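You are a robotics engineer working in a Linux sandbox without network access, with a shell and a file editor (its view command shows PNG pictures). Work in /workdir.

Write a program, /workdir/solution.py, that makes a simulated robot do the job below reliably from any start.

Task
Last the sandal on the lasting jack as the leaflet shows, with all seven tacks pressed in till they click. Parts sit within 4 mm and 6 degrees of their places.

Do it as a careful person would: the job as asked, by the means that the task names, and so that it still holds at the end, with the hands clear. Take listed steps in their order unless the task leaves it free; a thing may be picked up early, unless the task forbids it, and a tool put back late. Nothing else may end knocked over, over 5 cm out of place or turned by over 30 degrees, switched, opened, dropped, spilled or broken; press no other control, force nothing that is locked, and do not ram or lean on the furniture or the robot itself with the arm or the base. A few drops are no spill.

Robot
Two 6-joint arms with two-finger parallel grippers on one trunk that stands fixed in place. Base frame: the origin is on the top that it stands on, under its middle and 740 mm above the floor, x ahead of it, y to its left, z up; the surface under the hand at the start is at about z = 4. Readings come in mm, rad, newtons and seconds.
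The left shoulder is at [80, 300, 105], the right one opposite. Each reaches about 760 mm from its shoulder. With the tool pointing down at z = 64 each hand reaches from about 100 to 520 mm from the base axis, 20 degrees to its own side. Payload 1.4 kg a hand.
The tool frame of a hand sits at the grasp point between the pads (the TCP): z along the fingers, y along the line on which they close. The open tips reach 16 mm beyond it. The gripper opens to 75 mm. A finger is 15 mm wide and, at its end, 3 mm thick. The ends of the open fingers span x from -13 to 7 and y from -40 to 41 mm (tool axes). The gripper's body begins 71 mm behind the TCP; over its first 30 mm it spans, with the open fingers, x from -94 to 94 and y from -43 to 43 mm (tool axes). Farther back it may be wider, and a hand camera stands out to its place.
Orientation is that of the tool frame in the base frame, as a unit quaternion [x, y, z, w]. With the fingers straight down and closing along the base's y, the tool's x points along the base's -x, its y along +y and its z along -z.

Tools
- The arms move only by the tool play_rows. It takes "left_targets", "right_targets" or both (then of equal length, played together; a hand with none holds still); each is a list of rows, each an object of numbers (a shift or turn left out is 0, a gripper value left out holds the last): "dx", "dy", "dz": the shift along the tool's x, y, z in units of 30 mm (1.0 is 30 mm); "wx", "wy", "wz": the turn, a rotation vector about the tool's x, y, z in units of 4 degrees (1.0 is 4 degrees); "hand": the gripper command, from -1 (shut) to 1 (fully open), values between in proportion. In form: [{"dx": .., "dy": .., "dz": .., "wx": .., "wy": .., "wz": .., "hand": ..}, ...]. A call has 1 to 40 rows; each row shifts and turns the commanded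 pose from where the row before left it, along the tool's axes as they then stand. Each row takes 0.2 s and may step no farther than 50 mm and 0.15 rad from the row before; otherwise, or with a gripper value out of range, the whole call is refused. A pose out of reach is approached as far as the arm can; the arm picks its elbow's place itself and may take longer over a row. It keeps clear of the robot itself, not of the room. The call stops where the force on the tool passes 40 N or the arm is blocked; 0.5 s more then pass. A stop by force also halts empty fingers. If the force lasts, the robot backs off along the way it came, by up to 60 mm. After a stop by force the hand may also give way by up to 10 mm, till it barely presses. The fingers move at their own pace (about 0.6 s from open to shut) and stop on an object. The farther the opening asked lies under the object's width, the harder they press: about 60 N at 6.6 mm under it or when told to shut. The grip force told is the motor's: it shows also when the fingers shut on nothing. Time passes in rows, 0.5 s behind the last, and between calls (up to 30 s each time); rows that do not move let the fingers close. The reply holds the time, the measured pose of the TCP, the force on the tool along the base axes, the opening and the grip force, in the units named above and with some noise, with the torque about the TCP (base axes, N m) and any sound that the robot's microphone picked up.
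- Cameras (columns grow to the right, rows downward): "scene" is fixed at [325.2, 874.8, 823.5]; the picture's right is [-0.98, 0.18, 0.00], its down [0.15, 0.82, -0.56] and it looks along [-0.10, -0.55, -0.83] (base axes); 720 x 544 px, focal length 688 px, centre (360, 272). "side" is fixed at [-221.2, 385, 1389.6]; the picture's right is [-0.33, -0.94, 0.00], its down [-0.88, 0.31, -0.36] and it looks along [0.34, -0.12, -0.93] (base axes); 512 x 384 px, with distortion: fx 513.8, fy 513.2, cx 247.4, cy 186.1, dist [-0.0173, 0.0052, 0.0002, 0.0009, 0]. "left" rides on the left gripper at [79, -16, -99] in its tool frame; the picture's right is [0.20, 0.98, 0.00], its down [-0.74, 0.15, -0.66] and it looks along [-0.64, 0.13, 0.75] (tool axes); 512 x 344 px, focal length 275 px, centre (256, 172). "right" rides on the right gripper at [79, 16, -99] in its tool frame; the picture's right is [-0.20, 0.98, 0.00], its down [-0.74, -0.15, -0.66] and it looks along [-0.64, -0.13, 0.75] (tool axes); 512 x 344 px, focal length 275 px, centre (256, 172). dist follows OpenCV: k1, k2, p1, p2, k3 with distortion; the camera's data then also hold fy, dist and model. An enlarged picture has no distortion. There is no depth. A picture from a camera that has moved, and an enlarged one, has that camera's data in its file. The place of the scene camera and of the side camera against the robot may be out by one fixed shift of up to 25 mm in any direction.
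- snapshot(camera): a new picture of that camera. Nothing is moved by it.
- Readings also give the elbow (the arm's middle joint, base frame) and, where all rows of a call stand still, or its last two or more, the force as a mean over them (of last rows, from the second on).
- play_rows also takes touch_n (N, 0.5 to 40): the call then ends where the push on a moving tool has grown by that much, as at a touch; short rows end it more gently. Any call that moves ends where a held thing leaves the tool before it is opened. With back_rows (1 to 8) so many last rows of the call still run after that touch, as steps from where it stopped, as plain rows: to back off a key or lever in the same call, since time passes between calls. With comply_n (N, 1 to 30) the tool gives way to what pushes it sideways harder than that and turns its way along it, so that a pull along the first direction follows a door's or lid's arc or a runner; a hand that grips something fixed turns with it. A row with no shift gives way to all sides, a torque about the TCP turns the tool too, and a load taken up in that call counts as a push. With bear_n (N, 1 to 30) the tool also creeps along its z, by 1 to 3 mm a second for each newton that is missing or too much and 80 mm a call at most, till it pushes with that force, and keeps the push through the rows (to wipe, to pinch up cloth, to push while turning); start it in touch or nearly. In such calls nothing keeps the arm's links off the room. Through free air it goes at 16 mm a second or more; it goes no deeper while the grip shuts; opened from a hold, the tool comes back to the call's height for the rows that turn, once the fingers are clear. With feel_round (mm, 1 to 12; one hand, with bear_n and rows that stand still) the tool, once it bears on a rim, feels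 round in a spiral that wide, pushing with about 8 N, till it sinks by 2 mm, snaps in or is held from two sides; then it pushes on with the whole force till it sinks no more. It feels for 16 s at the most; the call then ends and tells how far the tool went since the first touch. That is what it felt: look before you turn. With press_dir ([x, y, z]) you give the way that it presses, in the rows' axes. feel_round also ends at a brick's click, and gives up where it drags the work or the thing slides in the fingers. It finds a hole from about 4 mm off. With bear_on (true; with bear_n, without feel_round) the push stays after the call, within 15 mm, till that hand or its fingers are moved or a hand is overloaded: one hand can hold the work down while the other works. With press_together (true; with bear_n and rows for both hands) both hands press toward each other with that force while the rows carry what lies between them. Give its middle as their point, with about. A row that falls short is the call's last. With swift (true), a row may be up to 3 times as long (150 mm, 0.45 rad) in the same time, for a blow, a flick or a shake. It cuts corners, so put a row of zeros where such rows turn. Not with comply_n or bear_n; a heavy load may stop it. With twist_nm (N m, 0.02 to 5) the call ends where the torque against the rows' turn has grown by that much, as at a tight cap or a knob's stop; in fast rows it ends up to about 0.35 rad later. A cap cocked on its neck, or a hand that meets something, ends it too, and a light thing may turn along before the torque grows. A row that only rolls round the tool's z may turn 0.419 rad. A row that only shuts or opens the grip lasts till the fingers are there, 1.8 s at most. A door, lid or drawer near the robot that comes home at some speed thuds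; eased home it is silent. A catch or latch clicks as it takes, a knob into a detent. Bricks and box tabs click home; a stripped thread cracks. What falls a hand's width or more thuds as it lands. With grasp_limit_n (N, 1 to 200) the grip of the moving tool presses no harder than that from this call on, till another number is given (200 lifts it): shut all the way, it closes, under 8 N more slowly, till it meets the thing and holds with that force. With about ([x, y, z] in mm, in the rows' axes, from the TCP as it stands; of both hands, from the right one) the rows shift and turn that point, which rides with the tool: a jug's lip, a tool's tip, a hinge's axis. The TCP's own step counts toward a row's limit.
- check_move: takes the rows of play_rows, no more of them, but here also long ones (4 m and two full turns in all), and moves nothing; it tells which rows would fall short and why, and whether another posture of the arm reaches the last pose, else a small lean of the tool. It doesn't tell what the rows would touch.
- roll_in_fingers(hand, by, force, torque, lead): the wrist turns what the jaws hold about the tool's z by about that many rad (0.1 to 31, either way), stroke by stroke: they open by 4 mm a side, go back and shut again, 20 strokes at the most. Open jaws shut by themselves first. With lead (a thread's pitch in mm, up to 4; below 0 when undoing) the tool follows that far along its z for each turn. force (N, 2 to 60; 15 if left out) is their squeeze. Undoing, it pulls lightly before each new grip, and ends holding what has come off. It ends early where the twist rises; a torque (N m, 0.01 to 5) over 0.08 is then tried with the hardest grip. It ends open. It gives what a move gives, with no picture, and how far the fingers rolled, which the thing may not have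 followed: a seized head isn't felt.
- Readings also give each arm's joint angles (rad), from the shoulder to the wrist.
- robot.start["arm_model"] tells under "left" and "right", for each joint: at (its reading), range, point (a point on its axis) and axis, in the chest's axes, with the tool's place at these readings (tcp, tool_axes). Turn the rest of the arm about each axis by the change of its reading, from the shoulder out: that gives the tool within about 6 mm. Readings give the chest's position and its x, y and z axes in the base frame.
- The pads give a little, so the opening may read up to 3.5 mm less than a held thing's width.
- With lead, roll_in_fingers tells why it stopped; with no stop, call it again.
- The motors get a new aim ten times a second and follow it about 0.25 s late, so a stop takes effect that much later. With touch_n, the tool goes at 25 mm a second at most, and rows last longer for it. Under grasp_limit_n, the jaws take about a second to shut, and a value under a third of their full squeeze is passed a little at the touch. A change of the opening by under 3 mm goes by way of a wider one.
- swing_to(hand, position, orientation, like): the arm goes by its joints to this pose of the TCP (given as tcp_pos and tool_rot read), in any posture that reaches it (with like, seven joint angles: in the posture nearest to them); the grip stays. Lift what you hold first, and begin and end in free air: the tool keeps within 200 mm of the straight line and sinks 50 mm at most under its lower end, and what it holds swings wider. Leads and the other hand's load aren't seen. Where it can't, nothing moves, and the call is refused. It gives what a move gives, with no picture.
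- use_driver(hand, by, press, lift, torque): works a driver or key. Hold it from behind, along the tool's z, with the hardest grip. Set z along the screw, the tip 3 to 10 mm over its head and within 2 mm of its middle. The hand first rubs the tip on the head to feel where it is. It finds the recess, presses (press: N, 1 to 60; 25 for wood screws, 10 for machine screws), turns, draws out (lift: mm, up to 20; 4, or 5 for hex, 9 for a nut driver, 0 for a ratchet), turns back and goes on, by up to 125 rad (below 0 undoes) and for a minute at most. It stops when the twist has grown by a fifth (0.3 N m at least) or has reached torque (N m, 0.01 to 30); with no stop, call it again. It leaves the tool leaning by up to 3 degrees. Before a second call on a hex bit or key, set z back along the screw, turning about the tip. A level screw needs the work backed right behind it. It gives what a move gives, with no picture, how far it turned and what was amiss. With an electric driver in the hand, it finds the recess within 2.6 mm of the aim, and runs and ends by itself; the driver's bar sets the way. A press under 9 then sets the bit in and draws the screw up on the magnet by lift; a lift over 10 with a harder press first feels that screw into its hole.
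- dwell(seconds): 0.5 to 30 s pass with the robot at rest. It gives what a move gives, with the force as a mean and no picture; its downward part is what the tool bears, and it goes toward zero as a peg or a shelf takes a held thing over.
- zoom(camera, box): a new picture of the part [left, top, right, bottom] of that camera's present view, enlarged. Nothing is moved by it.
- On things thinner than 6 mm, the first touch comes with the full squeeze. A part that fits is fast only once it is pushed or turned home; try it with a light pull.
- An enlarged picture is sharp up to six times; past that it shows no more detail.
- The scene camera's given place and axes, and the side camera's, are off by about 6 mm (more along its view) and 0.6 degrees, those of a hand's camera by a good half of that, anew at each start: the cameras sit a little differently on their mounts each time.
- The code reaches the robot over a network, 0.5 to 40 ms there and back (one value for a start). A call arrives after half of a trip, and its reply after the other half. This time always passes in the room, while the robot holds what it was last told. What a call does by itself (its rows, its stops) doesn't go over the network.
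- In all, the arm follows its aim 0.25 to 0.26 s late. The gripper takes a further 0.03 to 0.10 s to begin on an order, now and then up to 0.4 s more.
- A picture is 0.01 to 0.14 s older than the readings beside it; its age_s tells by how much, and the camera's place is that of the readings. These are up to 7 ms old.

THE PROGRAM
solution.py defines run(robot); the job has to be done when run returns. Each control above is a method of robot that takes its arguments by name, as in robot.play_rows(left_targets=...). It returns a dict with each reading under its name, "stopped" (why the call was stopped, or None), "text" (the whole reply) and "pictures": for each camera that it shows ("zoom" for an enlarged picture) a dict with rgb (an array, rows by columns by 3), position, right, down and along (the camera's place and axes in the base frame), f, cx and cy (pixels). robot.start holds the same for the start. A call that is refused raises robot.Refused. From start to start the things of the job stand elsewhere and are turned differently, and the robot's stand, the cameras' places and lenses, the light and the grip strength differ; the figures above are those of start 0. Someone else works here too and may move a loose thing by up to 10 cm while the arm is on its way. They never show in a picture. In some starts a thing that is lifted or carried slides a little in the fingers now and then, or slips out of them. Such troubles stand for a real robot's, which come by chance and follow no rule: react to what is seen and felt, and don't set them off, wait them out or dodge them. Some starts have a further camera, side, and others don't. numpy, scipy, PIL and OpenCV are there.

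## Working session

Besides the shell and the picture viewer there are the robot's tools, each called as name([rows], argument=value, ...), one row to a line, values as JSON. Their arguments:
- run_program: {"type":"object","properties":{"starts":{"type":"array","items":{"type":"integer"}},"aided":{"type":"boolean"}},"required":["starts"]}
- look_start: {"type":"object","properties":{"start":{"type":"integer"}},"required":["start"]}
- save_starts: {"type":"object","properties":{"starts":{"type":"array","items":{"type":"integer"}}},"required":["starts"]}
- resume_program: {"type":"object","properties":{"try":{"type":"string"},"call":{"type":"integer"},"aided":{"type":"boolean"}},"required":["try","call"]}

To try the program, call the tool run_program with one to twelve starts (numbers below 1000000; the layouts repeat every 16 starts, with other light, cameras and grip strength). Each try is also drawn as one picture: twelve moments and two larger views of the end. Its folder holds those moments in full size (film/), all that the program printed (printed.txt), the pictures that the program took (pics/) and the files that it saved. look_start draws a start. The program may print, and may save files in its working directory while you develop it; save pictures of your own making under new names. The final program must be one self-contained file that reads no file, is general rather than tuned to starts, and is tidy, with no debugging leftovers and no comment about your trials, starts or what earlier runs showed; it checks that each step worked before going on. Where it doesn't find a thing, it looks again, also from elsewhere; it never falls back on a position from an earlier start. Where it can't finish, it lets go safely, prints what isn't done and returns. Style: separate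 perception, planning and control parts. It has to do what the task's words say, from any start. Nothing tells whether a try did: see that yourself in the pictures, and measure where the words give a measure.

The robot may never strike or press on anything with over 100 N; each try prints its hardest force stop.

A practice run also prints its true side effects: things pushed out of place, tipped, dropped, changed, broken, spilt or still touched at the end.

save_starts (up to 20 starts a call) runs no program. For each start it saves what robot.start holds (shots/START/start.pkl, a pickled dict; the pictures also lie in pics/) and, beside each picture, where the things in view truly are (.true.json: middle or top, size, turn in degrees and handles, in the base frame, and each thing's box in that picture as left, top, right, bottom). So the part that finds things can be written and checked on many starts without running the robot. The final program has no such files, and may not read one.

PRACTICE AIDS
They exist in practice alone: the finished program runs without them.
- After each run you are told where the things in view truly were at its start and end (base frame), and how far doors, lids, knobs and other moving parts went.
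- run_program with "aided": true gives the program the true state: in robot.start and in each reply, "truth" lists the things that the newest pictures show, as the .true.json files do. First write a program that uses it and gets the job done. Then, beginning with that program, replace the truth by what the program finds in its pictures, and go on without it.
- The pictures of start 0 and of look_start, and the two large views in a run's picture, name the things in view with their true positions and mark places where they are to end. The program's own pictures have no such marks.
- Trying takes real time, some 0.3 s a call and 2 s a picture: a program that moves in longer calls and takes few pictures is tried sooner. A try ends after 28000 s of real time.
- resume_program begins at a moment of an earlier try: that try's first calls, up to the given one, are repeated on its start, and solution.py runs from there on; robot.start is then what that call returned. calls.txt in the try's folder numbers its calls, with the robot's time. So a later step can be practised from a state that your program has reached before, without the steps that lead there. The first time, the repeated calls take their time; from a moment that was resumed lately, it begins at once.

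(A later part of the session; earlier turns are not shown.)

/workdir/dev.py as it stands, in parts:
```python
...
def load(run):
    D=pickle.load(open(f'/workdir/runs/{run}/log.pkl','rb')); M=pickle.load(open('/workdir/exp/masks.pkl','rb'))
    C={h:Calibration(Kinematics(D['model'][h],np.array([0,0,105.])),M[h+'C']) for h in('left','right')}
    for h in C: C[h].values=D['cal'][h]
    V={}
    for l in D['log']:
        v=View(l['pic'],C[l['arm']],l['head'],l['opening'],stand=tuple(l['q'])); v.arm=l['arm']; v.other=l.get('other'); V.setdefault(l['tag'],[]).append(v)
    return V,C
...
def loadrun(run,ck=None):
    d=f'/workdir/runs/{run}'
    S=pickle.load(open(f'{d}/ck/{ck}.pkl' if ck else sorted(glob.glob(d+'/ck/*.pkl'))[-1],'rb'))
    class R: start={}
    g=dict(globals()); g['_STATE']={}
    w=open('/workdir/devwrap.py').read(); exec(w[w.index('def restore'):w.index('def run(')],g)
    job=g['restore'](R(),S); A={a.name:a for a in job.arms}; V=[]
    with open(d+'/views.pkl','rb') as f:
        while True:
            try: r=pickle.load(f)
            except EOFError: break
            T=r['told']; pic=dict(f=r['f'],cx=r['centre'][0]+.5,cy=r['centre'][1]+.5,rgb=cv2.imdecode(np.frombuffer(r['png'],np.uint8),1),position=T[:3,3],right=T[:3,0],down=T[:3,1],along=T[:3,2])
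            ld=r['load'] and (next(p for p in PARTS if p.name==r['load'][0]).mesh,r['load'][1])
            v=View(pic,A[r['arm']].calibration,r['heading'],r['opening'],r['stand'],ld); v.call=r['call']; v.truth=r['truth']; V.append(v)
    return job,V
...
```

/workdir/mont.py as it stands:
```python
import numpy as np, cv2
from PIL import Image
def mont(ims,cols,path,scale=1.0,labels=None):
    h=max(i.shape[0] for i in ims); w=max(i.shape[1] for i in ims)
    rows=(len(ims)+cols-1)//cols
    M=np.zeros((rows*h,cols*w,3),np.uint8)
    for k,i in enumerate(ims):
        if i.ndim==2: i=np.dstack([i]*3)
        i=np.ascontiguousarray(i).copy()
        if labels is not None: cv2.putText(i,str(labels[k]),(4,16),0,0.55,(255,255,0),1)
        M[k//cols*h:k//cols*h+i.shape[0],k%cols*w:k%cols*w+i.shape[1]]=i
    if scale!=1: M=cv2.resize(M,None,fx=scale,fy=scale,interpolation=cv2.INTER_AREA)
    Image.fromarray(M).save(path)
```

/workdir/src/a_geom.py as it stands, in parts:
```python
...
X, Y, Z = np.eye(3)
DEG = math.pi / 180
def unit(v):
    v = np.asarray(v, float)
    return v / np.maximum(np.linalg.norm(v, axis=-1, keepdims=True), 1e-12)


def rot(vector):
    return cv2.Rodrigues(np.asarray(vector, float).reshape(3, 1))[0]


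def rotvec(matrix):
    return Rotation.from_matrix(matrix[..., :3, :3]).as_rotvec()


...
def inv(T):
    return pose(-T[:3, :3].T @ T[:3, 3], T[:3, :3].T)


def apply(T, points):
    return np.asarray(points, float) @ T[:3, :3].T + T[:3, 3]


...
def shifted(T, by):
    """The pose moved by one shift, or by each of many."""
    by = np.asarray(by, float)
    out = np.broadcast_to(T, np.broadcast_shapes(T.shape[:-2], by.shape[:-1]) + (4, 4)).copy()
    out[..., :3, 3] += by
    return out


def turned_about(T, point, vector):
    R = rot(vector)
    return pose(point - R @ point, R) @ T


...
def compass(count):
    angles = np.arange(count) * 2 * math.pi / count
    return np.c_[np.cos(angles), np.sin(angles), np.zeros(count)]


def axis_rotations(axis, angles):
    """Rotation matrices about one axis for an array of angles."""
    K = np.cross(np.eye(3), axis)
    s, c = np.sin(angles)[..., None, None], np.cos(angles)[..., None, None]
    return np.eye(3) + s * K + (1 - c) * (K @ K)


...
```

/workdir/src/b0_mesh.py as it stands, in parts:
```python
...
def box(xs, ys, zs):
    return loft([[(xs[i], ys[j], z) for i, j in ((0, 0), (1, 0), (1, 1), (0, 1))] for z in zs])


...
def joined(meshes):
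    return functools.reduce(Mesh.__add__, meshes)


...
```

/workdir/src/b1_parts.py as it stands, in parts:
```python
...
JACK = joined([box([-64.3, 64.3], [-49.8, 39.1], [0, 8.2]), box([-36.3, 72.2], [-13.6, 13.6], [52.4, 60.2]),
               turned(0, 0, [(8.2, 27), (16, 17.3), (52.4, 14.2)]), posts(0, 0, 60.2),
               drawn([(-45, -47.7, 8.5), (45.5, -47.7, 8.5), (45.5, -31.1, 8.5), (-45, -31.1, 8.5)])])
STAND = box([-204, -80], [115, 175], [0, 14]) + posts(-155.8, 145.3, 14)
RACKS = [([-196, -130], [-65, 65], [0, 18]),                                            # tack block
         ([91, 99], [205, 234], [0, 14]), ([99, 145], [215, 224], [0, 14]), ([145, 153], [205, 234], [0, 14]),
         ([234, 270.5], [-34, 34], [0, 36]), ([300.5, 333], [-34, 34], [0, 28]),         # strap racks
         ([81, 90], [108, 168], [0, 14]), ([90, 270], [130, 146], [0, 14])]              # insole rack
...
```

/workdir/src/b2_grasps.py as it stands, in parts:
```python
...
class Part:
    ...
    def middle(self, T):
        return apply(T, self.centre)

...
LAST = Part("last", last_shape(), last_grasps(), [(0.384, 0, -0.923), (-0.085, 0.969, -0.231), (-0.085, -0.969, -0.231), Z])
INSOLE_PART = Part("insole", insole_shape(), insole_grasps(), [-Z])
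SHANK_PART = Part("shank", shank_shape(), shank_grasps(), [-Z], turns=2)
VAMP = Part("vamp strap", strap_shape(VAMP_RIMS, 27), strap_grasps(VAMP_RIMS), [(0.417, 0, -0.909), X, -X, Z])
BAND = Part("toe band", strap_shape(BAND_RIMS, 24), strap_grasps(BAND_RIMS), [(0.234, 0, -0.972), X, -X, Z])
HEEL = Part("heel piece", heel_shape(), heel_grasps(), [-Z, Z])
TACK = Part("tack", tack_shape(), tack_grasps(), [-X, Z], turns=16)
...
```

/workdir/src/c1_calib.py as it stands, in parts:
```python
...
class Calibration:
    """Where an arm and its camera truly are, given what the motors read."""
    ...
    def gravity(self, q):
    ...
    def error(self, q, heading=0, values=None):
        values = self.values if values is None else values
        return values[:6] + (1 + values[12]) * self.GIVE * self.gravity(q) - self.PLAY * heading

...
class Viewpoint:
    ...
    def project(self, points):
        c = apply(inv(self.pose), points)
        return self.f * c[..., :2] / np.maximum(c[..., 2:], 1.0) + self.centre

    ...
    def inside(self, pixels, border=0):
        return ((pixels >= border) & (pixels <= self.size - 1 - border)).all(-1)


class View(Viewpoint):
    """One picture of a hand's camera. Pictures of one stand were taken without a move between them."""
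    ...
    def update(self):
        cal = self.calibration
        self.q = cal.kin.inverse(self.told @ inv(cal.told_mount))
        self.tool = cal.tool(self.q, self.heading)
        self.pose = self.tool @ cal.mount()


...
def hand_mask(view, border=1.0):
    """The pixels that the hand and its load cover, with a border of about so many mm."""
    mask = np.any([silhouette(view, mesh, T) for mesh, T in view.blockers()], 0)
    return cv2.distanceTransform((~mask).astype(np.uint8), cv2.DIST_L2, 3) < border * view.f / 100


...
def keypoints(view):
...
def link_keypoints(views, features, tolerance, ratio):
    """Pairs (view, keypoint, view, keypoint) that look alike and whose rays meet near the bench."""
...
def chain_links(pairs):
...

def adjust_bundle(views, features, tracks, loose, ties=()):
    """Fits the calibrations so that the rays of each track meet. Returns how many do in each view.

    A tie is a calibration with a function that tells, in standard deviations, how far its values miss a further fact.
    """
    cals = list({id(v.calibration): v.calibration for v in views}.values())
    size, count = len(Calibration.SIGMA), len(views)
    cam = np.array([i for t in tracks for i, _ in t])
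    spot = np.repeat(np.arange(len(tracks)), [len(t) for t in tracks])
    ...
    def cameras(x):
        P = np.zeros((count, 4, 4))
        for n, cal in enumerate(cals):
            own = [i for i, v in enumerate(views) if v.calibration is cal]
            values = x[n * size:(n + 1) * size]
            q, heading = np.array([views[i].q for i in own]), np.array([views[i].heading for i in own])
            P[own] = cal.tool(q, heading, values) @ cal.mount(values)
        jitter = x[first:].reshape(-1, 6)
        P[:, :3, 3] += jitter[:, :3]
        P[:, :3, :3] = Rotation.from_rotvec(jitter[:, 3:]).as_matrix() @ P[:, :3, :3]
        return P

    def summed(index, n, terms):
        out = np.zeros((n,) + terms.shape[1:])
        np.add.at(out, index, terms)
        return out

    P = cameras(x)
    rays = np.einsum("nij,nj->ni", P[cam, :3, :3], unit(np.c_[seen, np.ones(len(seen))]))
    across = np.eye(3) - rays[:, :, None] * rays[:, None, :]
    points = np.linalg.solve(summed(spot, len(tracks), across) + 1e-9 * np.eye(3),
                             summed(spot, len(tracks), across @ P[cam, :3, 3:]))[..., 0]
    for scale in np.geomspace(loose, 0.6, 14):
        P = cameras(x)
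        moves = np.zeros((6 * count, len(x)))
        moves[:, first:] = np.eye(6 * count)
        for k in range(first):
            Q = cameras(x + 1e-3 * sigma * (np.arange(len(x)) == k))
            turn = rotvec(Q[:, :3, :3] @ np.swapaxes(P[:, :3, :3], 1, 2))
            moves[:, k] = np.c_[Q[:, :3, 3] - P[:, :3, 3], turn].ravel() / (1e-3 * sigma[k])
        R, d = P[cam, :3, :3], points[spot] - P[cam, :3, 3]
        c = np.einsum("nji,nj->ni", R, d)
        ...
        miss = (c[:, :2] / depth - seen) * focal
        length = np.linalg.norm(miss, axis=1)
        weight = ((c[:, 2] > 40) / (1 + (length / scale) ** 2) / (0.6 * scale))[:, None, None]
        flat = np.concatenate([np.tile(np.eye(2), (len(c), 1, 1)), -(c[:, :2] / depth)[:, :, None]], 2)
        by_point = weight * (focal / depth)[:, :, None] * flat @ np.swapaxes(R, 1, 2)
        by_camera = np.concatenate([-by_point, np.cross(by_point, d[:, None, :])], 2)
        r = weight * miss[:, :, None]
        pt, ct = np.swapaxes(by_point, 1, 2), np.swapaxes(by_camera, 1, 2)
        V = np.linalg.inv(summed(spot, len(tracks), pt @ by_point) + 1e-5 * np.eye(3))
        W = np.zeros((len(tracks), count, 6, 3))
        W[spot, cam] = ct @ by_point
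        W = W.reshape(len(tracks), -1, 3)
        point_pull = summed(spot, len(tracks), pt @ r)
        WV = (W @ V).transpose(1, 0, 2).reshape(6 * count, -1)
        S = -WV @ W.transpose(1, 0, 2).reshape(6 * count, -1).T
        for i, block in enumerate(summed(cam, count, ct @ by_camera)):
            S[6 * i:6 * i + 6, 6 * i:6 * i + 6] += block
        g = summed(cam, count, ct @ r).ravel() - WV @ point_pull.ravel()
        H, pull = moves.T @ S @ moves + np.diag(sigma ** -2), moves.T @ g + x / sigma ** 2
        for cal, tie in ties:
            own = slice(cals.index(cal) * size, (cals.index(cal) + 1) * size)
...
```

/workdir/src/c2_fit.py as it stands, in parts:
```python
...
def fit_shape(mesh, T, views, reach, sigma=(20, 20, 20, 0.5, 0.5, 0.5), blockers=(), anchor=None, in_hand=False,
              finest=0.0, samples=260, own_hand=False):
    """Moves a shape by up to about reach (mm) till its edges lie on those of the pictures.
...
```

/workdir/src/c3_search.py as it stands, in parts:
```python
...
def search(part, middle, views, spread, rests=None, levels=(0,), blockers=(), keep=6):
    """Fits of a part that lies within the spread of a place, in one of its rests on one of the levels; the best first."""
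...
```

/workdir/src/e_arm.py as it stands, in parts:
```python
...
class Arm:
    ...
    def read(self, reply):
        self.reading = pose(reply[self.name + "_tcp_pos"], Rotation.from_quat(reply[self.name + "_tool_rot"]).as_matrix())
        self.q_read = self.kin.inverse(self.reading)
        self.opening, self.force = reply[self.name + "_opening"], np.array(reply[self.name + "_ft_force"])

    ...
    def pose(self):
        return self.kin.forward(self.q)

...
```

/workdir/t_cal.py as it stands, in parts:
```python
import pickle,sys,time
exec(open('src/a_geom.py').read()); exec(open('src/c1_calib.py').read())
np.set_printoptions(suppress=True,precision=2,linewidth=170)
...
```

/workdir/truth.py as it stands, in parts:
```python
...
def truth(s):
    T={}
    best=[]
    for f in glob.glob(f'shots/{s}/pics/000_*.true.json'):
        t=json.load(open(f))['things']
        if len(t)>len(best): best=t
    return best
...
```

```bash
cd /workdir && mkdir -p sv && for d in runs/011_start2 runs/012_* runs/013_*; do n=${d##*start}; mkdir -p sv/$n; cp -r $d/ck $d/views.pkl $d/truth.pkl $d/log.txt sv/$n/; done; rm -rf runs/0{01,02,03,04,08,09,10}_*; sed -i "s#d=f'/workdir/runs/{run}'#d=f'/workdir/sv/{run}' if isinstance(run,int) else f'/workdir/runs/{run}'#" dev.py; for n in $(seq 0 15); do echo -n "$n: "; grep -h "finger fit" sv/$n/log.txt | sed 's/.*fit//' | tr '\n' ' '; grep -h calibration sv/$n/log.txt | sed 's/.*calibration//; s/\[array.*//'; done; cat shots/9/pics/000_scene.true.json | head -c 700; ls shots/9/pics
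```

```text
0:  0.76 [ 0.52  0.6  -0.54] [-0.09 -0.48 -0.2 ]  0.6 [ 0.05 -0.05 -1.38] [ 0.17 -0.55  0.98]  [248 264 181 208  53 195 212 133 194 144 101 192 187 210 327 453] 
1:  0.65 [-0.05  0.01 -0.88] [ 0.08 -0.21 -0.57]  0.69 [-0.22 -0.18 -1.15] [ 0.15 -0.64  0.61]  [131 148 264  92 225 433 397 311 296 196 399 457  90 364 442 452] 
2:  0.62 [ 0.78  0.19 -0.91] [ 0.   -0.49 -0.55]  0.64 [ 0.04 -0.32 -0.91] [ 0.2  -0.34  0.11]  [164 302 329 219 345 415 428 290 197 226 385 508  65 473 430 388] 
3:  0.59 [-0.23  0.07  0.13] [-0.22 -0.34 -0.57]  0.61 [ 0.41 -0.09 -1.68] [-0.02 -0.59  0.57]  [165 306 477 179 390 455 461 292 197 257 523 475  54 582 384 386] 
4:  0.66 [ 0.48 -0.07 -1.6 ] [ 0.07 -0.15 -0.59]  0.61 [-0.05 -0.29 -1.37] [ 0.02 -0.63  0.53]  [153 180 338 235 181 425 404 215 191 219 288 391 267 382 452 470] 
5:  0.69 [ 0.51  0.11 -1.  ] [-0.02 -0.18 -0.07]  0.65 [ 0.31  0.03 -1.22] [ 0.14 -0.4   0.75]  [179 247 386 255 332 448 443 246 169 244 268 425 124 449 415 462] 
6:  0.7 [ 0.26  0.7  -1.49] [ 0.03 -0.21  0.03]  0.62 [ 0.07 -0.2  -0.54] [ 0.18 -0.21  0.26]  [183 365 412 308 309 402 498 272 109 149 334 356  44 458 301 287] 
7:  0.68 [ 0.25  0.38 -0.36] [-0.19 -0.2  -0.02]  0.65 [ 0.49 -0.22  0.42] [ 0.26 -0.08  0.51]  [205 236 380 263 268 332 420 174 177 256 475 510 114 494 426 397] 
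8:  0.63 [ 0.3   0.02 -0.97] [-0.1  -0.32 -0.33]  0.6 [-0.37 -0.15 -0.95] [ 0.03 -0.47  0.5 ]  [225 327 446 174 341 555 513 258 220 201 421 512 173 529 470 421] 
9:  0.67 [ 1.06  0.22 -1.37] [ 0.07 -0.1  -0.34]  0.56 [-0.13 -0.35 -0.89] [ 0.23 -0.47  0.66]  [199 192 313 218 291 393 385 266 189 260 320 524 213 371 469 543] 
10:  0.58 [-0.    0.09 -0.7 ] [-0.13 -0.43 -0.52]  0.64 [-0.74  0.45 -0.87] [-0.04 -0.43  0.28]  [209 305 500 202 317 423 480 298 202 281 359 518  43 567 416 386] 
11:  0.6 [ 0.55  0.15 -0.43] [-0.1  -0.24 -0.39]  0.61 [ 0.56 -0.36 -0.42] [ 0.13 -0.27  0.5 ]  [219 335 340 188 386 434 439 300 121 118 312 378  66 424 321 287] 
12:  0.62 [ 0.97  0.13 -0.48] [ 0.07  0.03 -0.16]  0.75 [ 0.63 -0.01 -1.24] [ 0.33 -0.37  0.61]  [238 442 479 243 478 313 420 280 102 255 455 455 158 524 348 328] 
13:  0.66 [ 0.92  0.34 -1.57] [ 0.03 -0.34 -0.33]  0.61 [-0.46 -0.18  0.39] [ 0.25 -0.32  0.42]  [263 189 316 122 295 405 449 304 234 227 480 567  97 416 404 397] 
14:  0.66 [ 0.2   0.03 -0.22] [-0.21 -0.19 -0.39]  0.63 [ 0.46 -0.23 -0.84] [ 0.18 -0.47  0.72]  [150 298 435 267 370 387 420 269 161 297 528 560  90 578 449 401] 
15:  0.62 [ 0.24  0.12 -0.64] [ 0.07 -0.15 -0.09]  0.67 [-0.74 -0.28  0.34] [ 0.26 -0.22  0.65]  [185 290 407 263 290 344 432 231 187 264 487 481  44 480 400 383] 
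{"time_s": 0.0, "things": [{"name": "flat-soled last", "centre": [423.0, 227.0, 56.0], "size": [226.0, 78.0, 82.0], "yaw": -90.0, "tilt": 0, "foot_top_z": [15.0, 97.0], "box": [339, 213, 420, 273]}, {"name": "punched insole", "centre": [413.0, -43.0, 15.0], "size": [226.0, 78.0, 2.0], "yaw": -90.0, "tilt": 0, "foot_top_z": [14.0, 17.0], "box": [416, 310, 513, 386]}, {"name": "short shank", "centre": [373.0, -71.0, 1.0], "size": [64.0, 16.0, 2.0], "yaw": 77.0, "tilt": 0, "foot_top_z": [0.0, 2.0]}, {"name": "pink vamp strap", "centre": [201.0, -121.0, 12.0], "size": [24.0, 85.0, 54.0], "yaw": 7.0, "tilt": 90, "foot_top_z": [0.0, 24.0], "box": [369, 396, 410, 442]}, {"name": "glitter toe band",000_left.json
000_left.png
000_left.true.json
000_right.json
000_right.png
000_right.true.json
000_scene.json
000_scene.png
000_scene.true.json
000_side.json
000_side.png
000_side.true.json
```

```bash
cd /workdir && cat > t_search.py <<'E'
from dev import *
NAMES={'flat-soled last':LAST,'punched insole':INSOLE_PART,'short shank':SHANK_PART,'pink vamp strap':VAMP,'glitter toe band':BAND,'gold heel piece':HEEL,'lasting tack':TACK}
def jack0(n): return pose(np.array([278,35,0.])+{0:[0,300,0],1:[-50,50,0],4:[0,100,0],9:[0,100,0],13:[0,100,0]}.get(n,[0,0,0]),rot(Z*-90*DEG))
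def truths(n):
    tr=pickle.load(open(f'/workdir/sv/{n}/truth.pkl','rb'))
    return [(NAMES[t['name']],t) for t in tr if t['name'] in NAMES]
E
python - <<'E'
from t_search import *
for n in (2,5,0,1,9):
    job,V=loadrun(n); t=time.time()
    f=fit_shape(JACK,jack0(n),V,8,(20,20,20,.1,.1,.1))
    print(n,f.pose[:3,3],Rotation.from_matrix(f.pose[:3,:3]).as_euler('xyz',degrees=True),round(f.support,2),round(time.time()-t,1))
E
```

```text
2 [281.52  26.71  -0.51] [ -0.42  -0.56 -91.21] 0.87 0.2
5 [271.28  31.31   1.88] [ -0.97   0.08 -90.5 ] 0.65 0.2
0 [271.88 328.53   3.58] [ -0.14  -0.36 -90.97] 0.84 0.1
1 [233.72  80.7   -1.84] [ -0.32  -0.51 -90.15] 0.81 0.2
9 [274.19 129.46  -1.4 ] [ -0.92  -0.44 -90.76] 0.84 0.2
```

```bash
cd /workdir && cat >> t_search.py <<'E'
def best_views(V,middle,radius,count=4):
    sc=[]
    for v in V:
        pts=middle+compass(6)*radius*0.7; p=v.project(pts); ok=v.inside(p,2)
        if 'hand' not in v.cache: v.cache['hand']=hand_mask(v)
        q=np.round(p[ok]).astype(int); share=(~v.cache['hand'][q[:,1],q[:,0]]).sum()/6
        d=v.pose[:3,3]-middle
        sc.append(share**2*unit(d)[2]/np.linalg.norm(d))
    return [V[k] for k in np.argsort(sc)[::-1][:count] if sc[k]>0]
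def rigid(A,B):
    R,_=Rotation.align_vectors(B-B.mean(0),A-A.mean(0)); R=R.as_matrix(); return pose(B.mean(0)-R@A.mean(0),R)
E
python - <<'E'
from t_search import *
for n in (2,5):
    job,V=loadrun(n); A=[];B=[]
    for part,t in truths(n):
        c=np.array(t['centre']); t0=time.time(); vs=best_views(V,c,part.radius,3)
        if not vs: print('no view',part.name); continue
        fs=search(part,c,vs,14,levels=(max(t['foot_top_z'][0],0),))
        f=fit_shape(part.mesh,fs[0].pose,best_views(V,c,part.radius,8),2)
        print(part.name,c,t['tilt'],part.middle(f.pose)-c,np.round([x.support for x in fs[:3]],2),round(f.support,2),round(time.time()-t0,1))
        if f.support>0.6: A.append(part.middle(f.pose)); B.append(c)
    A=np.array(A);B=np.array(B);T=rigid(A,B); print(T[:3,3],rotvec(T)/DEG,(apply(T,A)-B).std(0))
E
```

```text
last [423. 127.  56.] 0 [ 5.98 -9.24 -2.11] [0.83 0.45 0.4 ] 0.92 0.6
insole [ 413. -143.   15.] 0 [-1.71 -7.61 -0.55] [0.99 0.5  0.42] 0.98 0.3
shank [ 499. -163.    1.] 0 [ -1.33 -10.81  -2.97] [0.76 0.41 0.39] 0.77 0.1
vamp strap [367.  88.  17.] 78 [ 3.74 -7.23 -0.29] [0.89 0.8  0.63] 0.83 0.4
toe band [ 125. -108.   16.] 13 [-0.61 -1.4   0.49] [0.95 0.74 0.68] 0.94 0.4
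heel piece [145.  32.  14.] 0 [ 2.73 -2.82  2.93] [0.91 0.76 0.71] 0.89 0.3
tack [346. -87.   6.] 90 [ 0.62 -7.54 -2.75] [0.88 0.71 0.68] 0.88 0.2
tack [210. -99.   6.] 90 [ 1.15 -5.68 -0.48] [0.88 0.84 0.69] 0.88 0.2
tack [181. 302.   6.] 90 [ 6.49 11.76 -0.91] [0.97 0.87 0.82] 0.96 0.1
tack [510. 169.   6.] 90 [  2.99 -12.65   0.42] [0.46 0.43 0.42] 0.42 0.1
tack [518. -29.   6.] 90 [ 1.66 -9.58 -1.59] [0.86 0.86 0.72] 0.86 0.1
tack [189. 106.   6.] 90 [ 5.98 -2.89 -1.53] [0.93 0.85 0.84] 0.88 0.2
tack [332. 315.   6.] 90 [ 8.89 -5.57 -2.42] [0.86 0.85 0.69] 0.89 0.1
[-2.03 -2.71 -1.54] [ 0.1  -0.46  1.39] [1.2  4.16 1.17]
last [343. -10.  27.] 69 [-8.36 -2.05  1.95] [0.92 0.38 0.33] 0.87 0.6
insole [ 420. -148.   15.] 0 [-11.87  -2.71   2.39] [0.97 0.42 0.36] 0.95 0.2
shank [142.  38.   1.] 0 [-8.04  1.01  3.56] [0.84 0.38 0.34] 0.83 0.1
vamp strap [  90. -177.   31.] 1 [-10.61  -9.49  -7.5 ] [0.45 0.44 0.4 ] 0.47 0.4
toe band [ 161. -131.   16.] 13 [-11.08   0.14   1.04] [0.93 0.54 0.45] 0.95 0.4
heel piece [ 65. 136.  14.] 0 [-6.51  2.3   5.92] [0.93 0.91 0.67] 0.93 0.2
tack [483. 277.   6.] 90 [ 9.34  6.3  -2.44] [0.81 0.81 0.73] 0.83 0.1
tack [350. 220.   6.] 90 [-4.95 -2.82  4.49] [0.86 0.86 0.83] 0.82 0.2
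tack [311. 299.   6.] 90 [-4.94 -0.69  2.33] [0.85 0.83 0.68] 0.86 0.2
tack [456.   4.   6.] 90 [-8.64 -4.87  1.49] [0.87 0.78 0.72] 0.78 0.2
tack [385. 211.   6.] 90 [-5.23 -3.17  2.84] [0.89 0.86 0.79] 0.93 0.1
tack [248. -94.   6.] 90 [-8.67 -0.55  1.35] [0.83 0.74 0.65] 0.86 0.2
tack [176.  97.   6.] 90 [-5.36  0.97  2.74] [0.9  0.89 0.84] 0.89 0.1
[ 7.63 -4.48 -4.63] [-0.12 -0.49  0.99] [3.7  3.14 1.57]
```

```bash
cd /workdir && python - <<'E'
s=open('src/c1_calib.py').read()
s=s.replace("def adjust_bundle(views, features, tracks, loose, ties=()):","def adjust_bundle(views, features, tracks, loose, ties=(), control=None):")
s=s.replace("""    for scale in np.geomspace(loose, 0.6, 14):
""","""    aims = apply(control[0], points) if control else points
    firm = np.array(control[1]) / len(tracks) + 1e-5 if control else np.full(3, 1e-5)
    for scale in np.geomspace(loose, 0.6, 14):
""")
s=s.replace("summed(spot, len(tracks), pt @ by_point) + 1e-5 * np.eye(3))","summed(spot, len(tracks), pt @ by_point) + np.diag(firm))")
s=s.replace("point_pull = summed(spot, len(tracks), pt @ r)","point_pull = summed(spot, len(tracks), pt @ r) + ((points - aims).clip(-12, 12) * (firm - 1e-5))[..., None]")
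s=s.replace("    for n, cal in enumerate(cals):\n        cal.values = x","    global DBG; DBG = (x / sigma, np.linalg.inv(H), sigma, np.log1p((length / 0.6) ** 2).sum())  #D\n    for n, cal in enumerate(cals):\n        cal.values = x")
open('src/c1_calib.py','w').write(s)
E
cat >> t_search.py <<'E'
def fit_truth(n,V,verbose=False):
    out=[]
    for part,t in truths(n):
        c=np.array(t['centre']); vs=best_views(V,c,part.radius,3)
        if not vs: continue
        fs=search(part,c,vs,16,levels=(max(t['foot_top_z'][0],0),))
        f=fit_shape(part.mesh,fs[0].pose,best_views(V,c,part.radius,8),2)
        out.append((part,t,f))
    return out
def align(out):
    A=np.array([p.middle(f.pose) for p,t,f in out if f.support>0.7]); B=np.array([t['centre'] for p,t,f in out if f.support>0.7]); k=np.ones(len(A),bool)
    for _ in range(3):
        T=rigid(A[k],B[k]); e=np.linalg.norm(apply(T,A)-B,axis=1); k=e<max(2.5*np.median(e),2)
    return T,(apply(T,A)-B)[k].std(0),(A-B)[k].mean(0)
E
python - <<'E'
from t_search import *
import dev
for n in (2,5,0):
    job,V=loadrun(n); out=fit_truth(n,V); T,r,m=align(out); print(n,rotvec(T)/DEG,m,r)
    F=[keypoints(v) for v in V]; tr=chain_links(link_keypoints(V,F,0.006,0.85))
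    s=adjust_bundle(V,F,tr,1.5); x,C,sg,cost=dev.DBG; print(s.sum(),round(cost),'prior',round((x[:26]**2).sum(),1),round((x[26:]**2).sum(),1),np.sqrt(np.diag(C))[:6]/DEG)
    out=fit_truth(n,V); T,r,m=align(out); print('  no finger tie',rotvec(T)/DEG,m,r)
    v0=[a.calibration.values.copy() for a in job.arms]
    for w in ([0,0,30],[30,30,30]):
        for a,v in zip(job.arms,v0): a.calibration.values=v.copy()
        for v in V: v.update()
        s=adjust_bundle(V,F,tr,1.5,control=(T,w)); x,C,sg,cost=dev.DBG; print(w,s.sum(),round(cost),'prior',round((x[:26]**2).sum(),1),round((x[26:]**2).sum(),1))
        T2,r,m=align(fit_truth(n,V)); print('  ',rotvec(T2)/DEG,m,r)
E
```

```text
2 [ 0.09 -0.47  1.25] [ 2.46 -6.4  -1.02] [0.68 0.85 1.22]
5109 1590 prior 9.8 73.6 [0.07 0.13 0.25 0.21 0.06 0.43]
  no finger tie [-0.01 -0.54  1.22] [ 1.87 -6.29 -0.53] [0.72 0.8  1.03]
[0, 0, 30] 5102 1730 prior 9.7 74.3
   [ 0.03 -0.07  1.26] [ 3.27 -6.42  0.44] [0.7  0.98 1.31]
[30, 30, 30] 5051 1946 prior 10.2 226.1
   [ 0.24 -0.38  0.3 ] [0.76 0.21 0.61] [0.63 0.67 1.17]
5 [-0.3  -0.26  0.91] [-7.6  -1.13  2.73] [0.81 0.55 1.02]
5079 1692 prior 6.9 46.1 [0.07 0.13 0.25 0.21 0.06 0.43]
  no finger tie [-0.24 -0.4   0.89] [-7.7  -1.39  2.73] [1.06 0.85 1.28]
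[0, 0, 30] 5043 1874 prior 6.7 54.5
   [-0.23 -0.21  0.84] [-6.79 -1.67  1.42] [0.85 0.68 1.07]
[30, 30, 30] 5009 2064 prior 13.3 226.3
   [-0.23 -0.3   0.14] [-1.58  0.69  0.4 ] [0.56 0.78 0.77]
0 [ 0.23 -0.7   1.28] [-6.91 -4.39  1.21] [2.55 1.72 1.51]
3446 1138 prior 20.4 52.2 [0.08 0.14 0.28 0.23 0.07 0.43]
  no finger tie [ 0.45 -0.63  1.31] [-7.51 -3.83  1.64] [2.07 1.96 1.07]
[0, 0, 30] 3431 1271 prior 25.1 88.7
   [-0.15 -0.25  1.23] [-5.02 -2.34  1.68] [1.33 2.35 1.19]
[30, 30, 30] 3358 1540 prior 40.7 323.8
   [-0.01  0.31 -0.95] [-2.92 -0.46  0.43] [2.08 3.3  0.92]
```

```bash
cd /workdir && cat > t_ident.py <<'E'
from t_search import *
import dev
# extended: base pose(6), lateral offset at J2, upper length, fore length, hand length, J2 axis tilt, J4 axis tilt, J5 tilt, J6 offset x, extra gives J2,J3,J4,J5
NAM='bx by bz brx bry lat2 up fore hand t2 t4 t5 j6x j6y g2 g3 g4 g5 sh'.split()
EX=np.r_[[4.]*3,[.5*DEG]*2,[2.]*4,[.4*DEG]*3,2,2,[.5]*4,2]
Calibration.SIGMA=np.r_[Calibration.SIGMA,EX]
def tool(self,q,heading=0,values=None):
    v=self.values if values is None else values; e=v[13:]; k=self.kin
    q=q+self.error(q,heading,v)+self.GIVE*self.gravity(q)*np.r_[0,e[14:18],0]
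    p=k.points; a=k.axes; ah=k.ahead
    tw=lambda d,r,at: pose(d)@turned_about(np.eye(4),at,r)
    pre=[tw(e[:3],np.r_[e[3:5],0],p[0]),tw(a[1]*e[5]+ah*e[18],ah*e[9],p[1]),pose(unit(p[2]-p[1])*e[6]),tw(unit(p[3]-p[2])*e[7],unit(p[3]-p[2])*e[10],p[3]),tw(unit(p[4]-p[3])*e[8],np.cross(a[4],a[3])*e[11],p[4]),pose(np.cross(a[5],a[3])*e[12]+a[3]*e[13])]
    T=np.eye(4)
    for j in range(6):
        step=np.zeros(q.shape[:-1]+(4,4)); R=axis_rotations(a[j],q[...,j]-k.at[j]); step[...,:3,:3],step[...,3,3]=R,1; step[...,:3,3]=p[j]-R@p[j]
        T=T@pre[j]@step
    return T@k.tool
Calibration.tool=tool
_l=dev.View.update
R=[]
for n in map(int,sys.argv[1:]):
    dev.View.update=lambda s:None
    job,V=loadrun(n); dev.View.update=_l
    for a in job.arms: a.calibration.values=np.r_[a.calibration.values,np.zeros(len(EX))]
    for v in V: v.update()
    T,r,m=align(fit_truth(n,V))
    F=[keypoints(v) for v in V]; tr=chain_links(link_keypoints(V,F,0.006,0.85))
    s=adjust_bundle(V,F,tr,1.5,control=(T,[3,3,3])); x,C,sg,cost=dev.DBG; N=len(Calibration.SIGMA)
    T2,r2,m=align(fit_truth(n,V))
    print(n,round(cost),'jit',round((x[2*N:]**2).sum(),1),rotvec(T2)/DEG,m,r,r2,flush=True)
    pickle.dump((x[:2*N].reshape(2,N),(np.sqrt(np.diag(C))/sg)[:2*N].reshape(2,N)),open(f'/tmp/id{n}.pkl','wb'))
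E
python t_ident.py 2 3 4 5 6 7 > /tmp/i1 2>&1 & python t_ident.py 8 9 10 11 12 14; wait; cat /tmp/i1; python - <<'E'
import pickle,glob,numpy as np
np.set_printoptions(suppress=True,precision=2,linewidth=220)
D=[pickle.load(open(f,'rb')) for f in glob.glob('/tmp/id*.pkl')]; X=np.array([d[0] for d in D]); S=np.array([d[1] for d in D]).mean((0,1))
for k,n in enumerate('j1 j2 j3 j4 j5 j6 mx my mz rx ry rz give bx by bz brx bry lat2 up fore hand t2 t4 t5 j6x j6y g2 g3 g4 g5 sh'.split()):
    print(n,X[:,:,k].mean(0),'sd %.2f post %.2f'%(X[:,:,k].std(0).mean(),S[k]),end=' | ' if k%3<2 else '\n')
E
```

```text
8 2183 jit 12.5 [-0.01 -0.05  0.01] [-0.26 -0.09 -0.37] [0.94 1.11 1.72] [0.88 1.13 1.57]
9 1552 jit 21.1 [0.13 0.13 0.05] [-0.66  0.19  0.62] [0.72 1.35 1.4 ] [0.72 1.26 1.02]
10 2119 jit 19.2 [-0.11 -0.4  -0.06] [0.24 0.21 0.7 ] [0.58 1.09 1.18] [0.62 0.94 1.24]
11 1641 jit 39.5 [ 0.02 -0.04  0.02] [-0.49  0.    0.64] [0.65 0.98 0.97] [0.84 1.02 0.95]
12 2322 jit 51.1 [ 0.06 -0.26 -0.09] [-0.43 -0.17 -0.66] [0.53 0.82 1.23] [0.8  0.54 0.85]
14 1883 jit 29.6 [-0.04 -0.34 -0.05] [ 0.21 -0.21  1.64] [1.23 0.81 1.77] [0.8  0.66 0.89]
2 1762 jit 17.4 [-0.03 -0.33 -0.08] [ 0.3   0.07 -0.2 ] [0.68 0.85 1.22] [0.69 0.73 0.92]
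3 1761 jit 29.3 [-0.06 -0.19 -0.03] [0.42 0.09 0.17] [1.21 0.88 1.07] [0.87 0.68 1.24]
4 1536 jit 16.0 [-0.17 -0.22  0.09] [-0.75  0.34 -0.02] [0.73 0.78 0.87] [0.52 0.47 0.33]
5 1939 jit 13.5 [-0.1  -0.05  0.14] [-0.64  0.7   0.16] [0.81 0.55 1.02] [0.85 0.64 0.96]
6 1433 jit 6.5 [ 0.01 -0.06 -0.05] [-0.3  -0.36  0.4 ] [0.88 0.7  0.87] [0.95 0.69 0.94]
7 2062 jit 11.6 [ 0.17 -0.07 -0.12] [-0.07 -0.44  0.48] [1.09 0.54 1.12] [0.98 0.46 1.41]
j1 [-0.03 -0.04] sd 0.19 post 0.09 | j2 [-0.02  0.02] sd 0.14 post 0.13 | j3 [ 0.08 -0.09] sd 0.17 post 0.20
j4 [-0.18  0.07] sd 0.97 post 0.14 | j5 [-0.01 -0.12] sd 0.66 post 0.07 | j6 [-0.06  0.47] sd 0.92 post 0.22
mx [0.3  0.02] sd 0.36 post 0.24 | my [-0.18  0.25] sd 0.48 post 0.13 | mz [-0.7   0.02] sd 0.96 post 0.22
rx [ 0.09 -0.14] sd 0.51 post 0.14 | ry [-0.17 -0.14] sd 0.31 post 0.63 | rz [-0.22  0.02] sd 0.27 post 0.72
give [-0.21  0.12] sd 0.24 post 0.77 | bx [0.13 0.56] sd 1.70 post 0.42 | by [ 0.11 -0.28] sd 0.52 post 0.40
bz [ 0.15 -0.23] sd 0.43 post 0.48 | brx [ 0.22 -0.3 ] sd 0.47 post 0.48 | bry [-1.04 -1.25] sd 0.61 post 0.43
lat2 [ 0.05 -0.21] sd 0.19 post 0.55 | up [-0.11 -0.26] sd 0.31 post 0.42 | fore [-0.42 -0.13] sd 0.27 post 0.52
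hand [0.18 0.19] sd 0.30 post 0.58 | t2 [ 0.   -0.46] sd 0.23 post 0.41 | t4 [-0.05  0.35] sd 0.48 post 0.39
t5 [-0.05 -0.01] sd 0.27 post 0.36 | j6x [-0.03  0.02] sd 0.31 post 0.47 | j6y [-0.16  0.01] sd 0.19 post 0.26
g2 [0.18 0.16] sd 0.23 post 0.62 | g3 [-0.16 -0.09] sd 0.10 post 0.97 | g4 [-0.48  0.07] sd 0.31 post 0.65
g5 [0.04 0.05] sd 0.36 post 0.74 | sh [0.61 0.14] sd 0.35 post 0.64 | 
```

```bash
cd /workdir && python - <<'E'
s=open('src/c1_calib.py').read()
s=s.replace(", ties=(), control=None):",", ties=()):")
s=s.replace("""    aims = apply(control[0], points) if control else points
    firm = np.array(control[1]) / len(tracks) + 1e-5 if control else np.full(3, 1e-5)
""","")
s=s.replace("np.diag(firm))","1e-5 * np.eye(3))").replace(" + ((points - aims).clip(-12, 12) * (firm - 1e-5))[..., None]","")
s=''.join(l for l in s.splitlines(True) if 'global DBG' not in l)
open('src/c1_calib.py','w').write(s)
E
cat > t_a.py <<'E'
from t_search import *
BENCH=joined([JACK,STAND]+[box(*r) for r in RACKS])
for n in map(int,sys.argv[1:]):
    job,V=loadrun(n); out=fit_truth(n,V); T,r,m=align(out)
    J=inv(T)@shifted(jack0(n),[0,-5,0]); bl=[(p.mesh,f.pose) for p,t,f in out if p in(LAST,INSOLE_PART)]
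    f=fit_shape(JACK,J,V,6,(20,20,20,.1,.1,.1)); g=fit_shape(BENCH,f.pose,V,3,(20,20,20,.1,.1,.1),samples=600)
    e=lambda P:'%s %s'%(P[:3,3]-jack0(n)[:3,3],Rotation.from_matrix(P[:3,:3]).as_euler('xyz',degrees=True))
    print(n,rotvec(T)/DEG,e(T@f.pose),round(f.support,2),'|',e(T@g.pose),round(g.support,2),flush=True)
    pickle.dump((T,g.pose,[(p.name,t,f.pose,f.support) for p,t,f in out]),open(f'sv/{n}/fit.pkl','wb'))
E
python t_a.py 0 1 2 3 4 5 6 7 > /tmp/i1 & python t_a.py 8 9 10 11 12 13 14 15; wait; cat /tmp/i1
```

```text
8 [ 0.31 -0.46  1.34] [ 0.52 -2.56 -0.87] [  0.16   0.26 -89.85] 0.87 | [ 0.4  -2.59 -0.57] [ -0.03   0.18 -89.94] 0.7
9 [ 0.04 -0.92  0.81] [ 1.45 -3.49  0.63] [ -0.01  -0.18 -89.96] 0.86 | [ 1.3  -3.85  1.11] [ -0.14  -0.11 -90.04] 0.64
10 [-0.38 -1.24 -0.92] [ 1.06 -2.69 -0.88] [  0.43  -0.18 -89.95] 0.87 | [ 0.83 -2.81 -0.35] [  0.22  -0.22 -90.  ] 0.72
11 [ 0.21 -1.4   1.69] [ 1.12 -2.74 -0.2 ] [  0.22   0.09 -89.93] 0.86 | [ 0.85 -3.14  0.13] [  0.01   0.05 -89.99] 0.71
12 [ 0.38 -0.92  0.17] [ 0.68 -3.31 -0.13] [  0.15  -0.07 -90.04] 0.87 | [ 0.49 -3.75  0.23] [ -0.07  -0.11 -90.1 ] 0.72
13 [-0.02 -0.58 -0.96] [ 0.45 -3.68  0.93] [  0.24  -0.11 -89.83] 0.88 | [ 0.25 -3.73  1.07] [  0.03  -0.13 -89.91] 0.66
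14 [-0.05 -1.06 -1.36] [ 0.72 -2.61  0.8 ] [  0.43  -0.2  -89.97] 0.87 | [ 0.47 -3.19  1.59] [  0.25  -0.24 -90.1 ] 0.72
15 [-0.09 -0.67 -2.61] [ 0.54 -2.49 -0.26] [  0.39  -0.28 -90.09] 0.89 | [ 0.35 -2.63  0.01] [  0.22  -0.31 -90.19] 0.74
0 [ 0.23 -0.7   1.28] [-1.22 -3.92  1.79] [  0.59  -0.02 -89.7 ] 0.85 | [-1.29 -4.59  2.19] [  0.28   0.34 -89.78] 0.62
1 [0.04 0.14 0.39] [ 0.23 -3.62  0.64] [ -0.51  -0.22 -89.76] 0.82 | [ 0.04 -3.97  0.9 ] [ -0.82  -0.1  -89.96] 0.6
2 [ 0.09 -0.47  1.25] [ 0.52 -2.92  0.16] [  0.04  -0.2  -89.95] 0.88 | [ 0.34 -3.37  0.68] [ -0.08  -0.25 -90.01] 0.67
3 [-0.23 -0.35  0.38] [ 0.96 -2.92  1.  ] [  0.15  -0.15 -90.01] 0.86 | [ 0.69 -3.01  1.59] [ -0.09  -0.16 -90.1 ] 0.71
4 [-0.69 -0.38  0.34] [ 1.39 -2.85 -1.11] [  0.08  -0.78 -89.98] 0.82 | [ 1.11 -3.38 -0.98] [ -0.19  -0.77 -90.06] 0.62
5 [-0.3  -0.26  0.91] [ 1.06 -2.52 -0.57] [  0.07  -0.17 -89.81] 0.85 | [ 0.78 -2.66 -0.01] [ -0.18  -0.22 -89.95] 0.71
6 [ 0.19 -0.97 -1.54] [ 0.66 -3.06 -0.05] [  0.26   0.04 -89.96] 0.85 | [ 0.48 -3.23  0.5 ] [  0.12   0.05 -90.  ] 0.64
7 [ 0.1  -0.84 -1.51] [ 0.34 -2.61 -0.47] [  0.34  -0.23 -89.93] 0.89 | [ 0.32 -3.11  0.22] [  0.36  -0.45 -90.  ] 0.7
```

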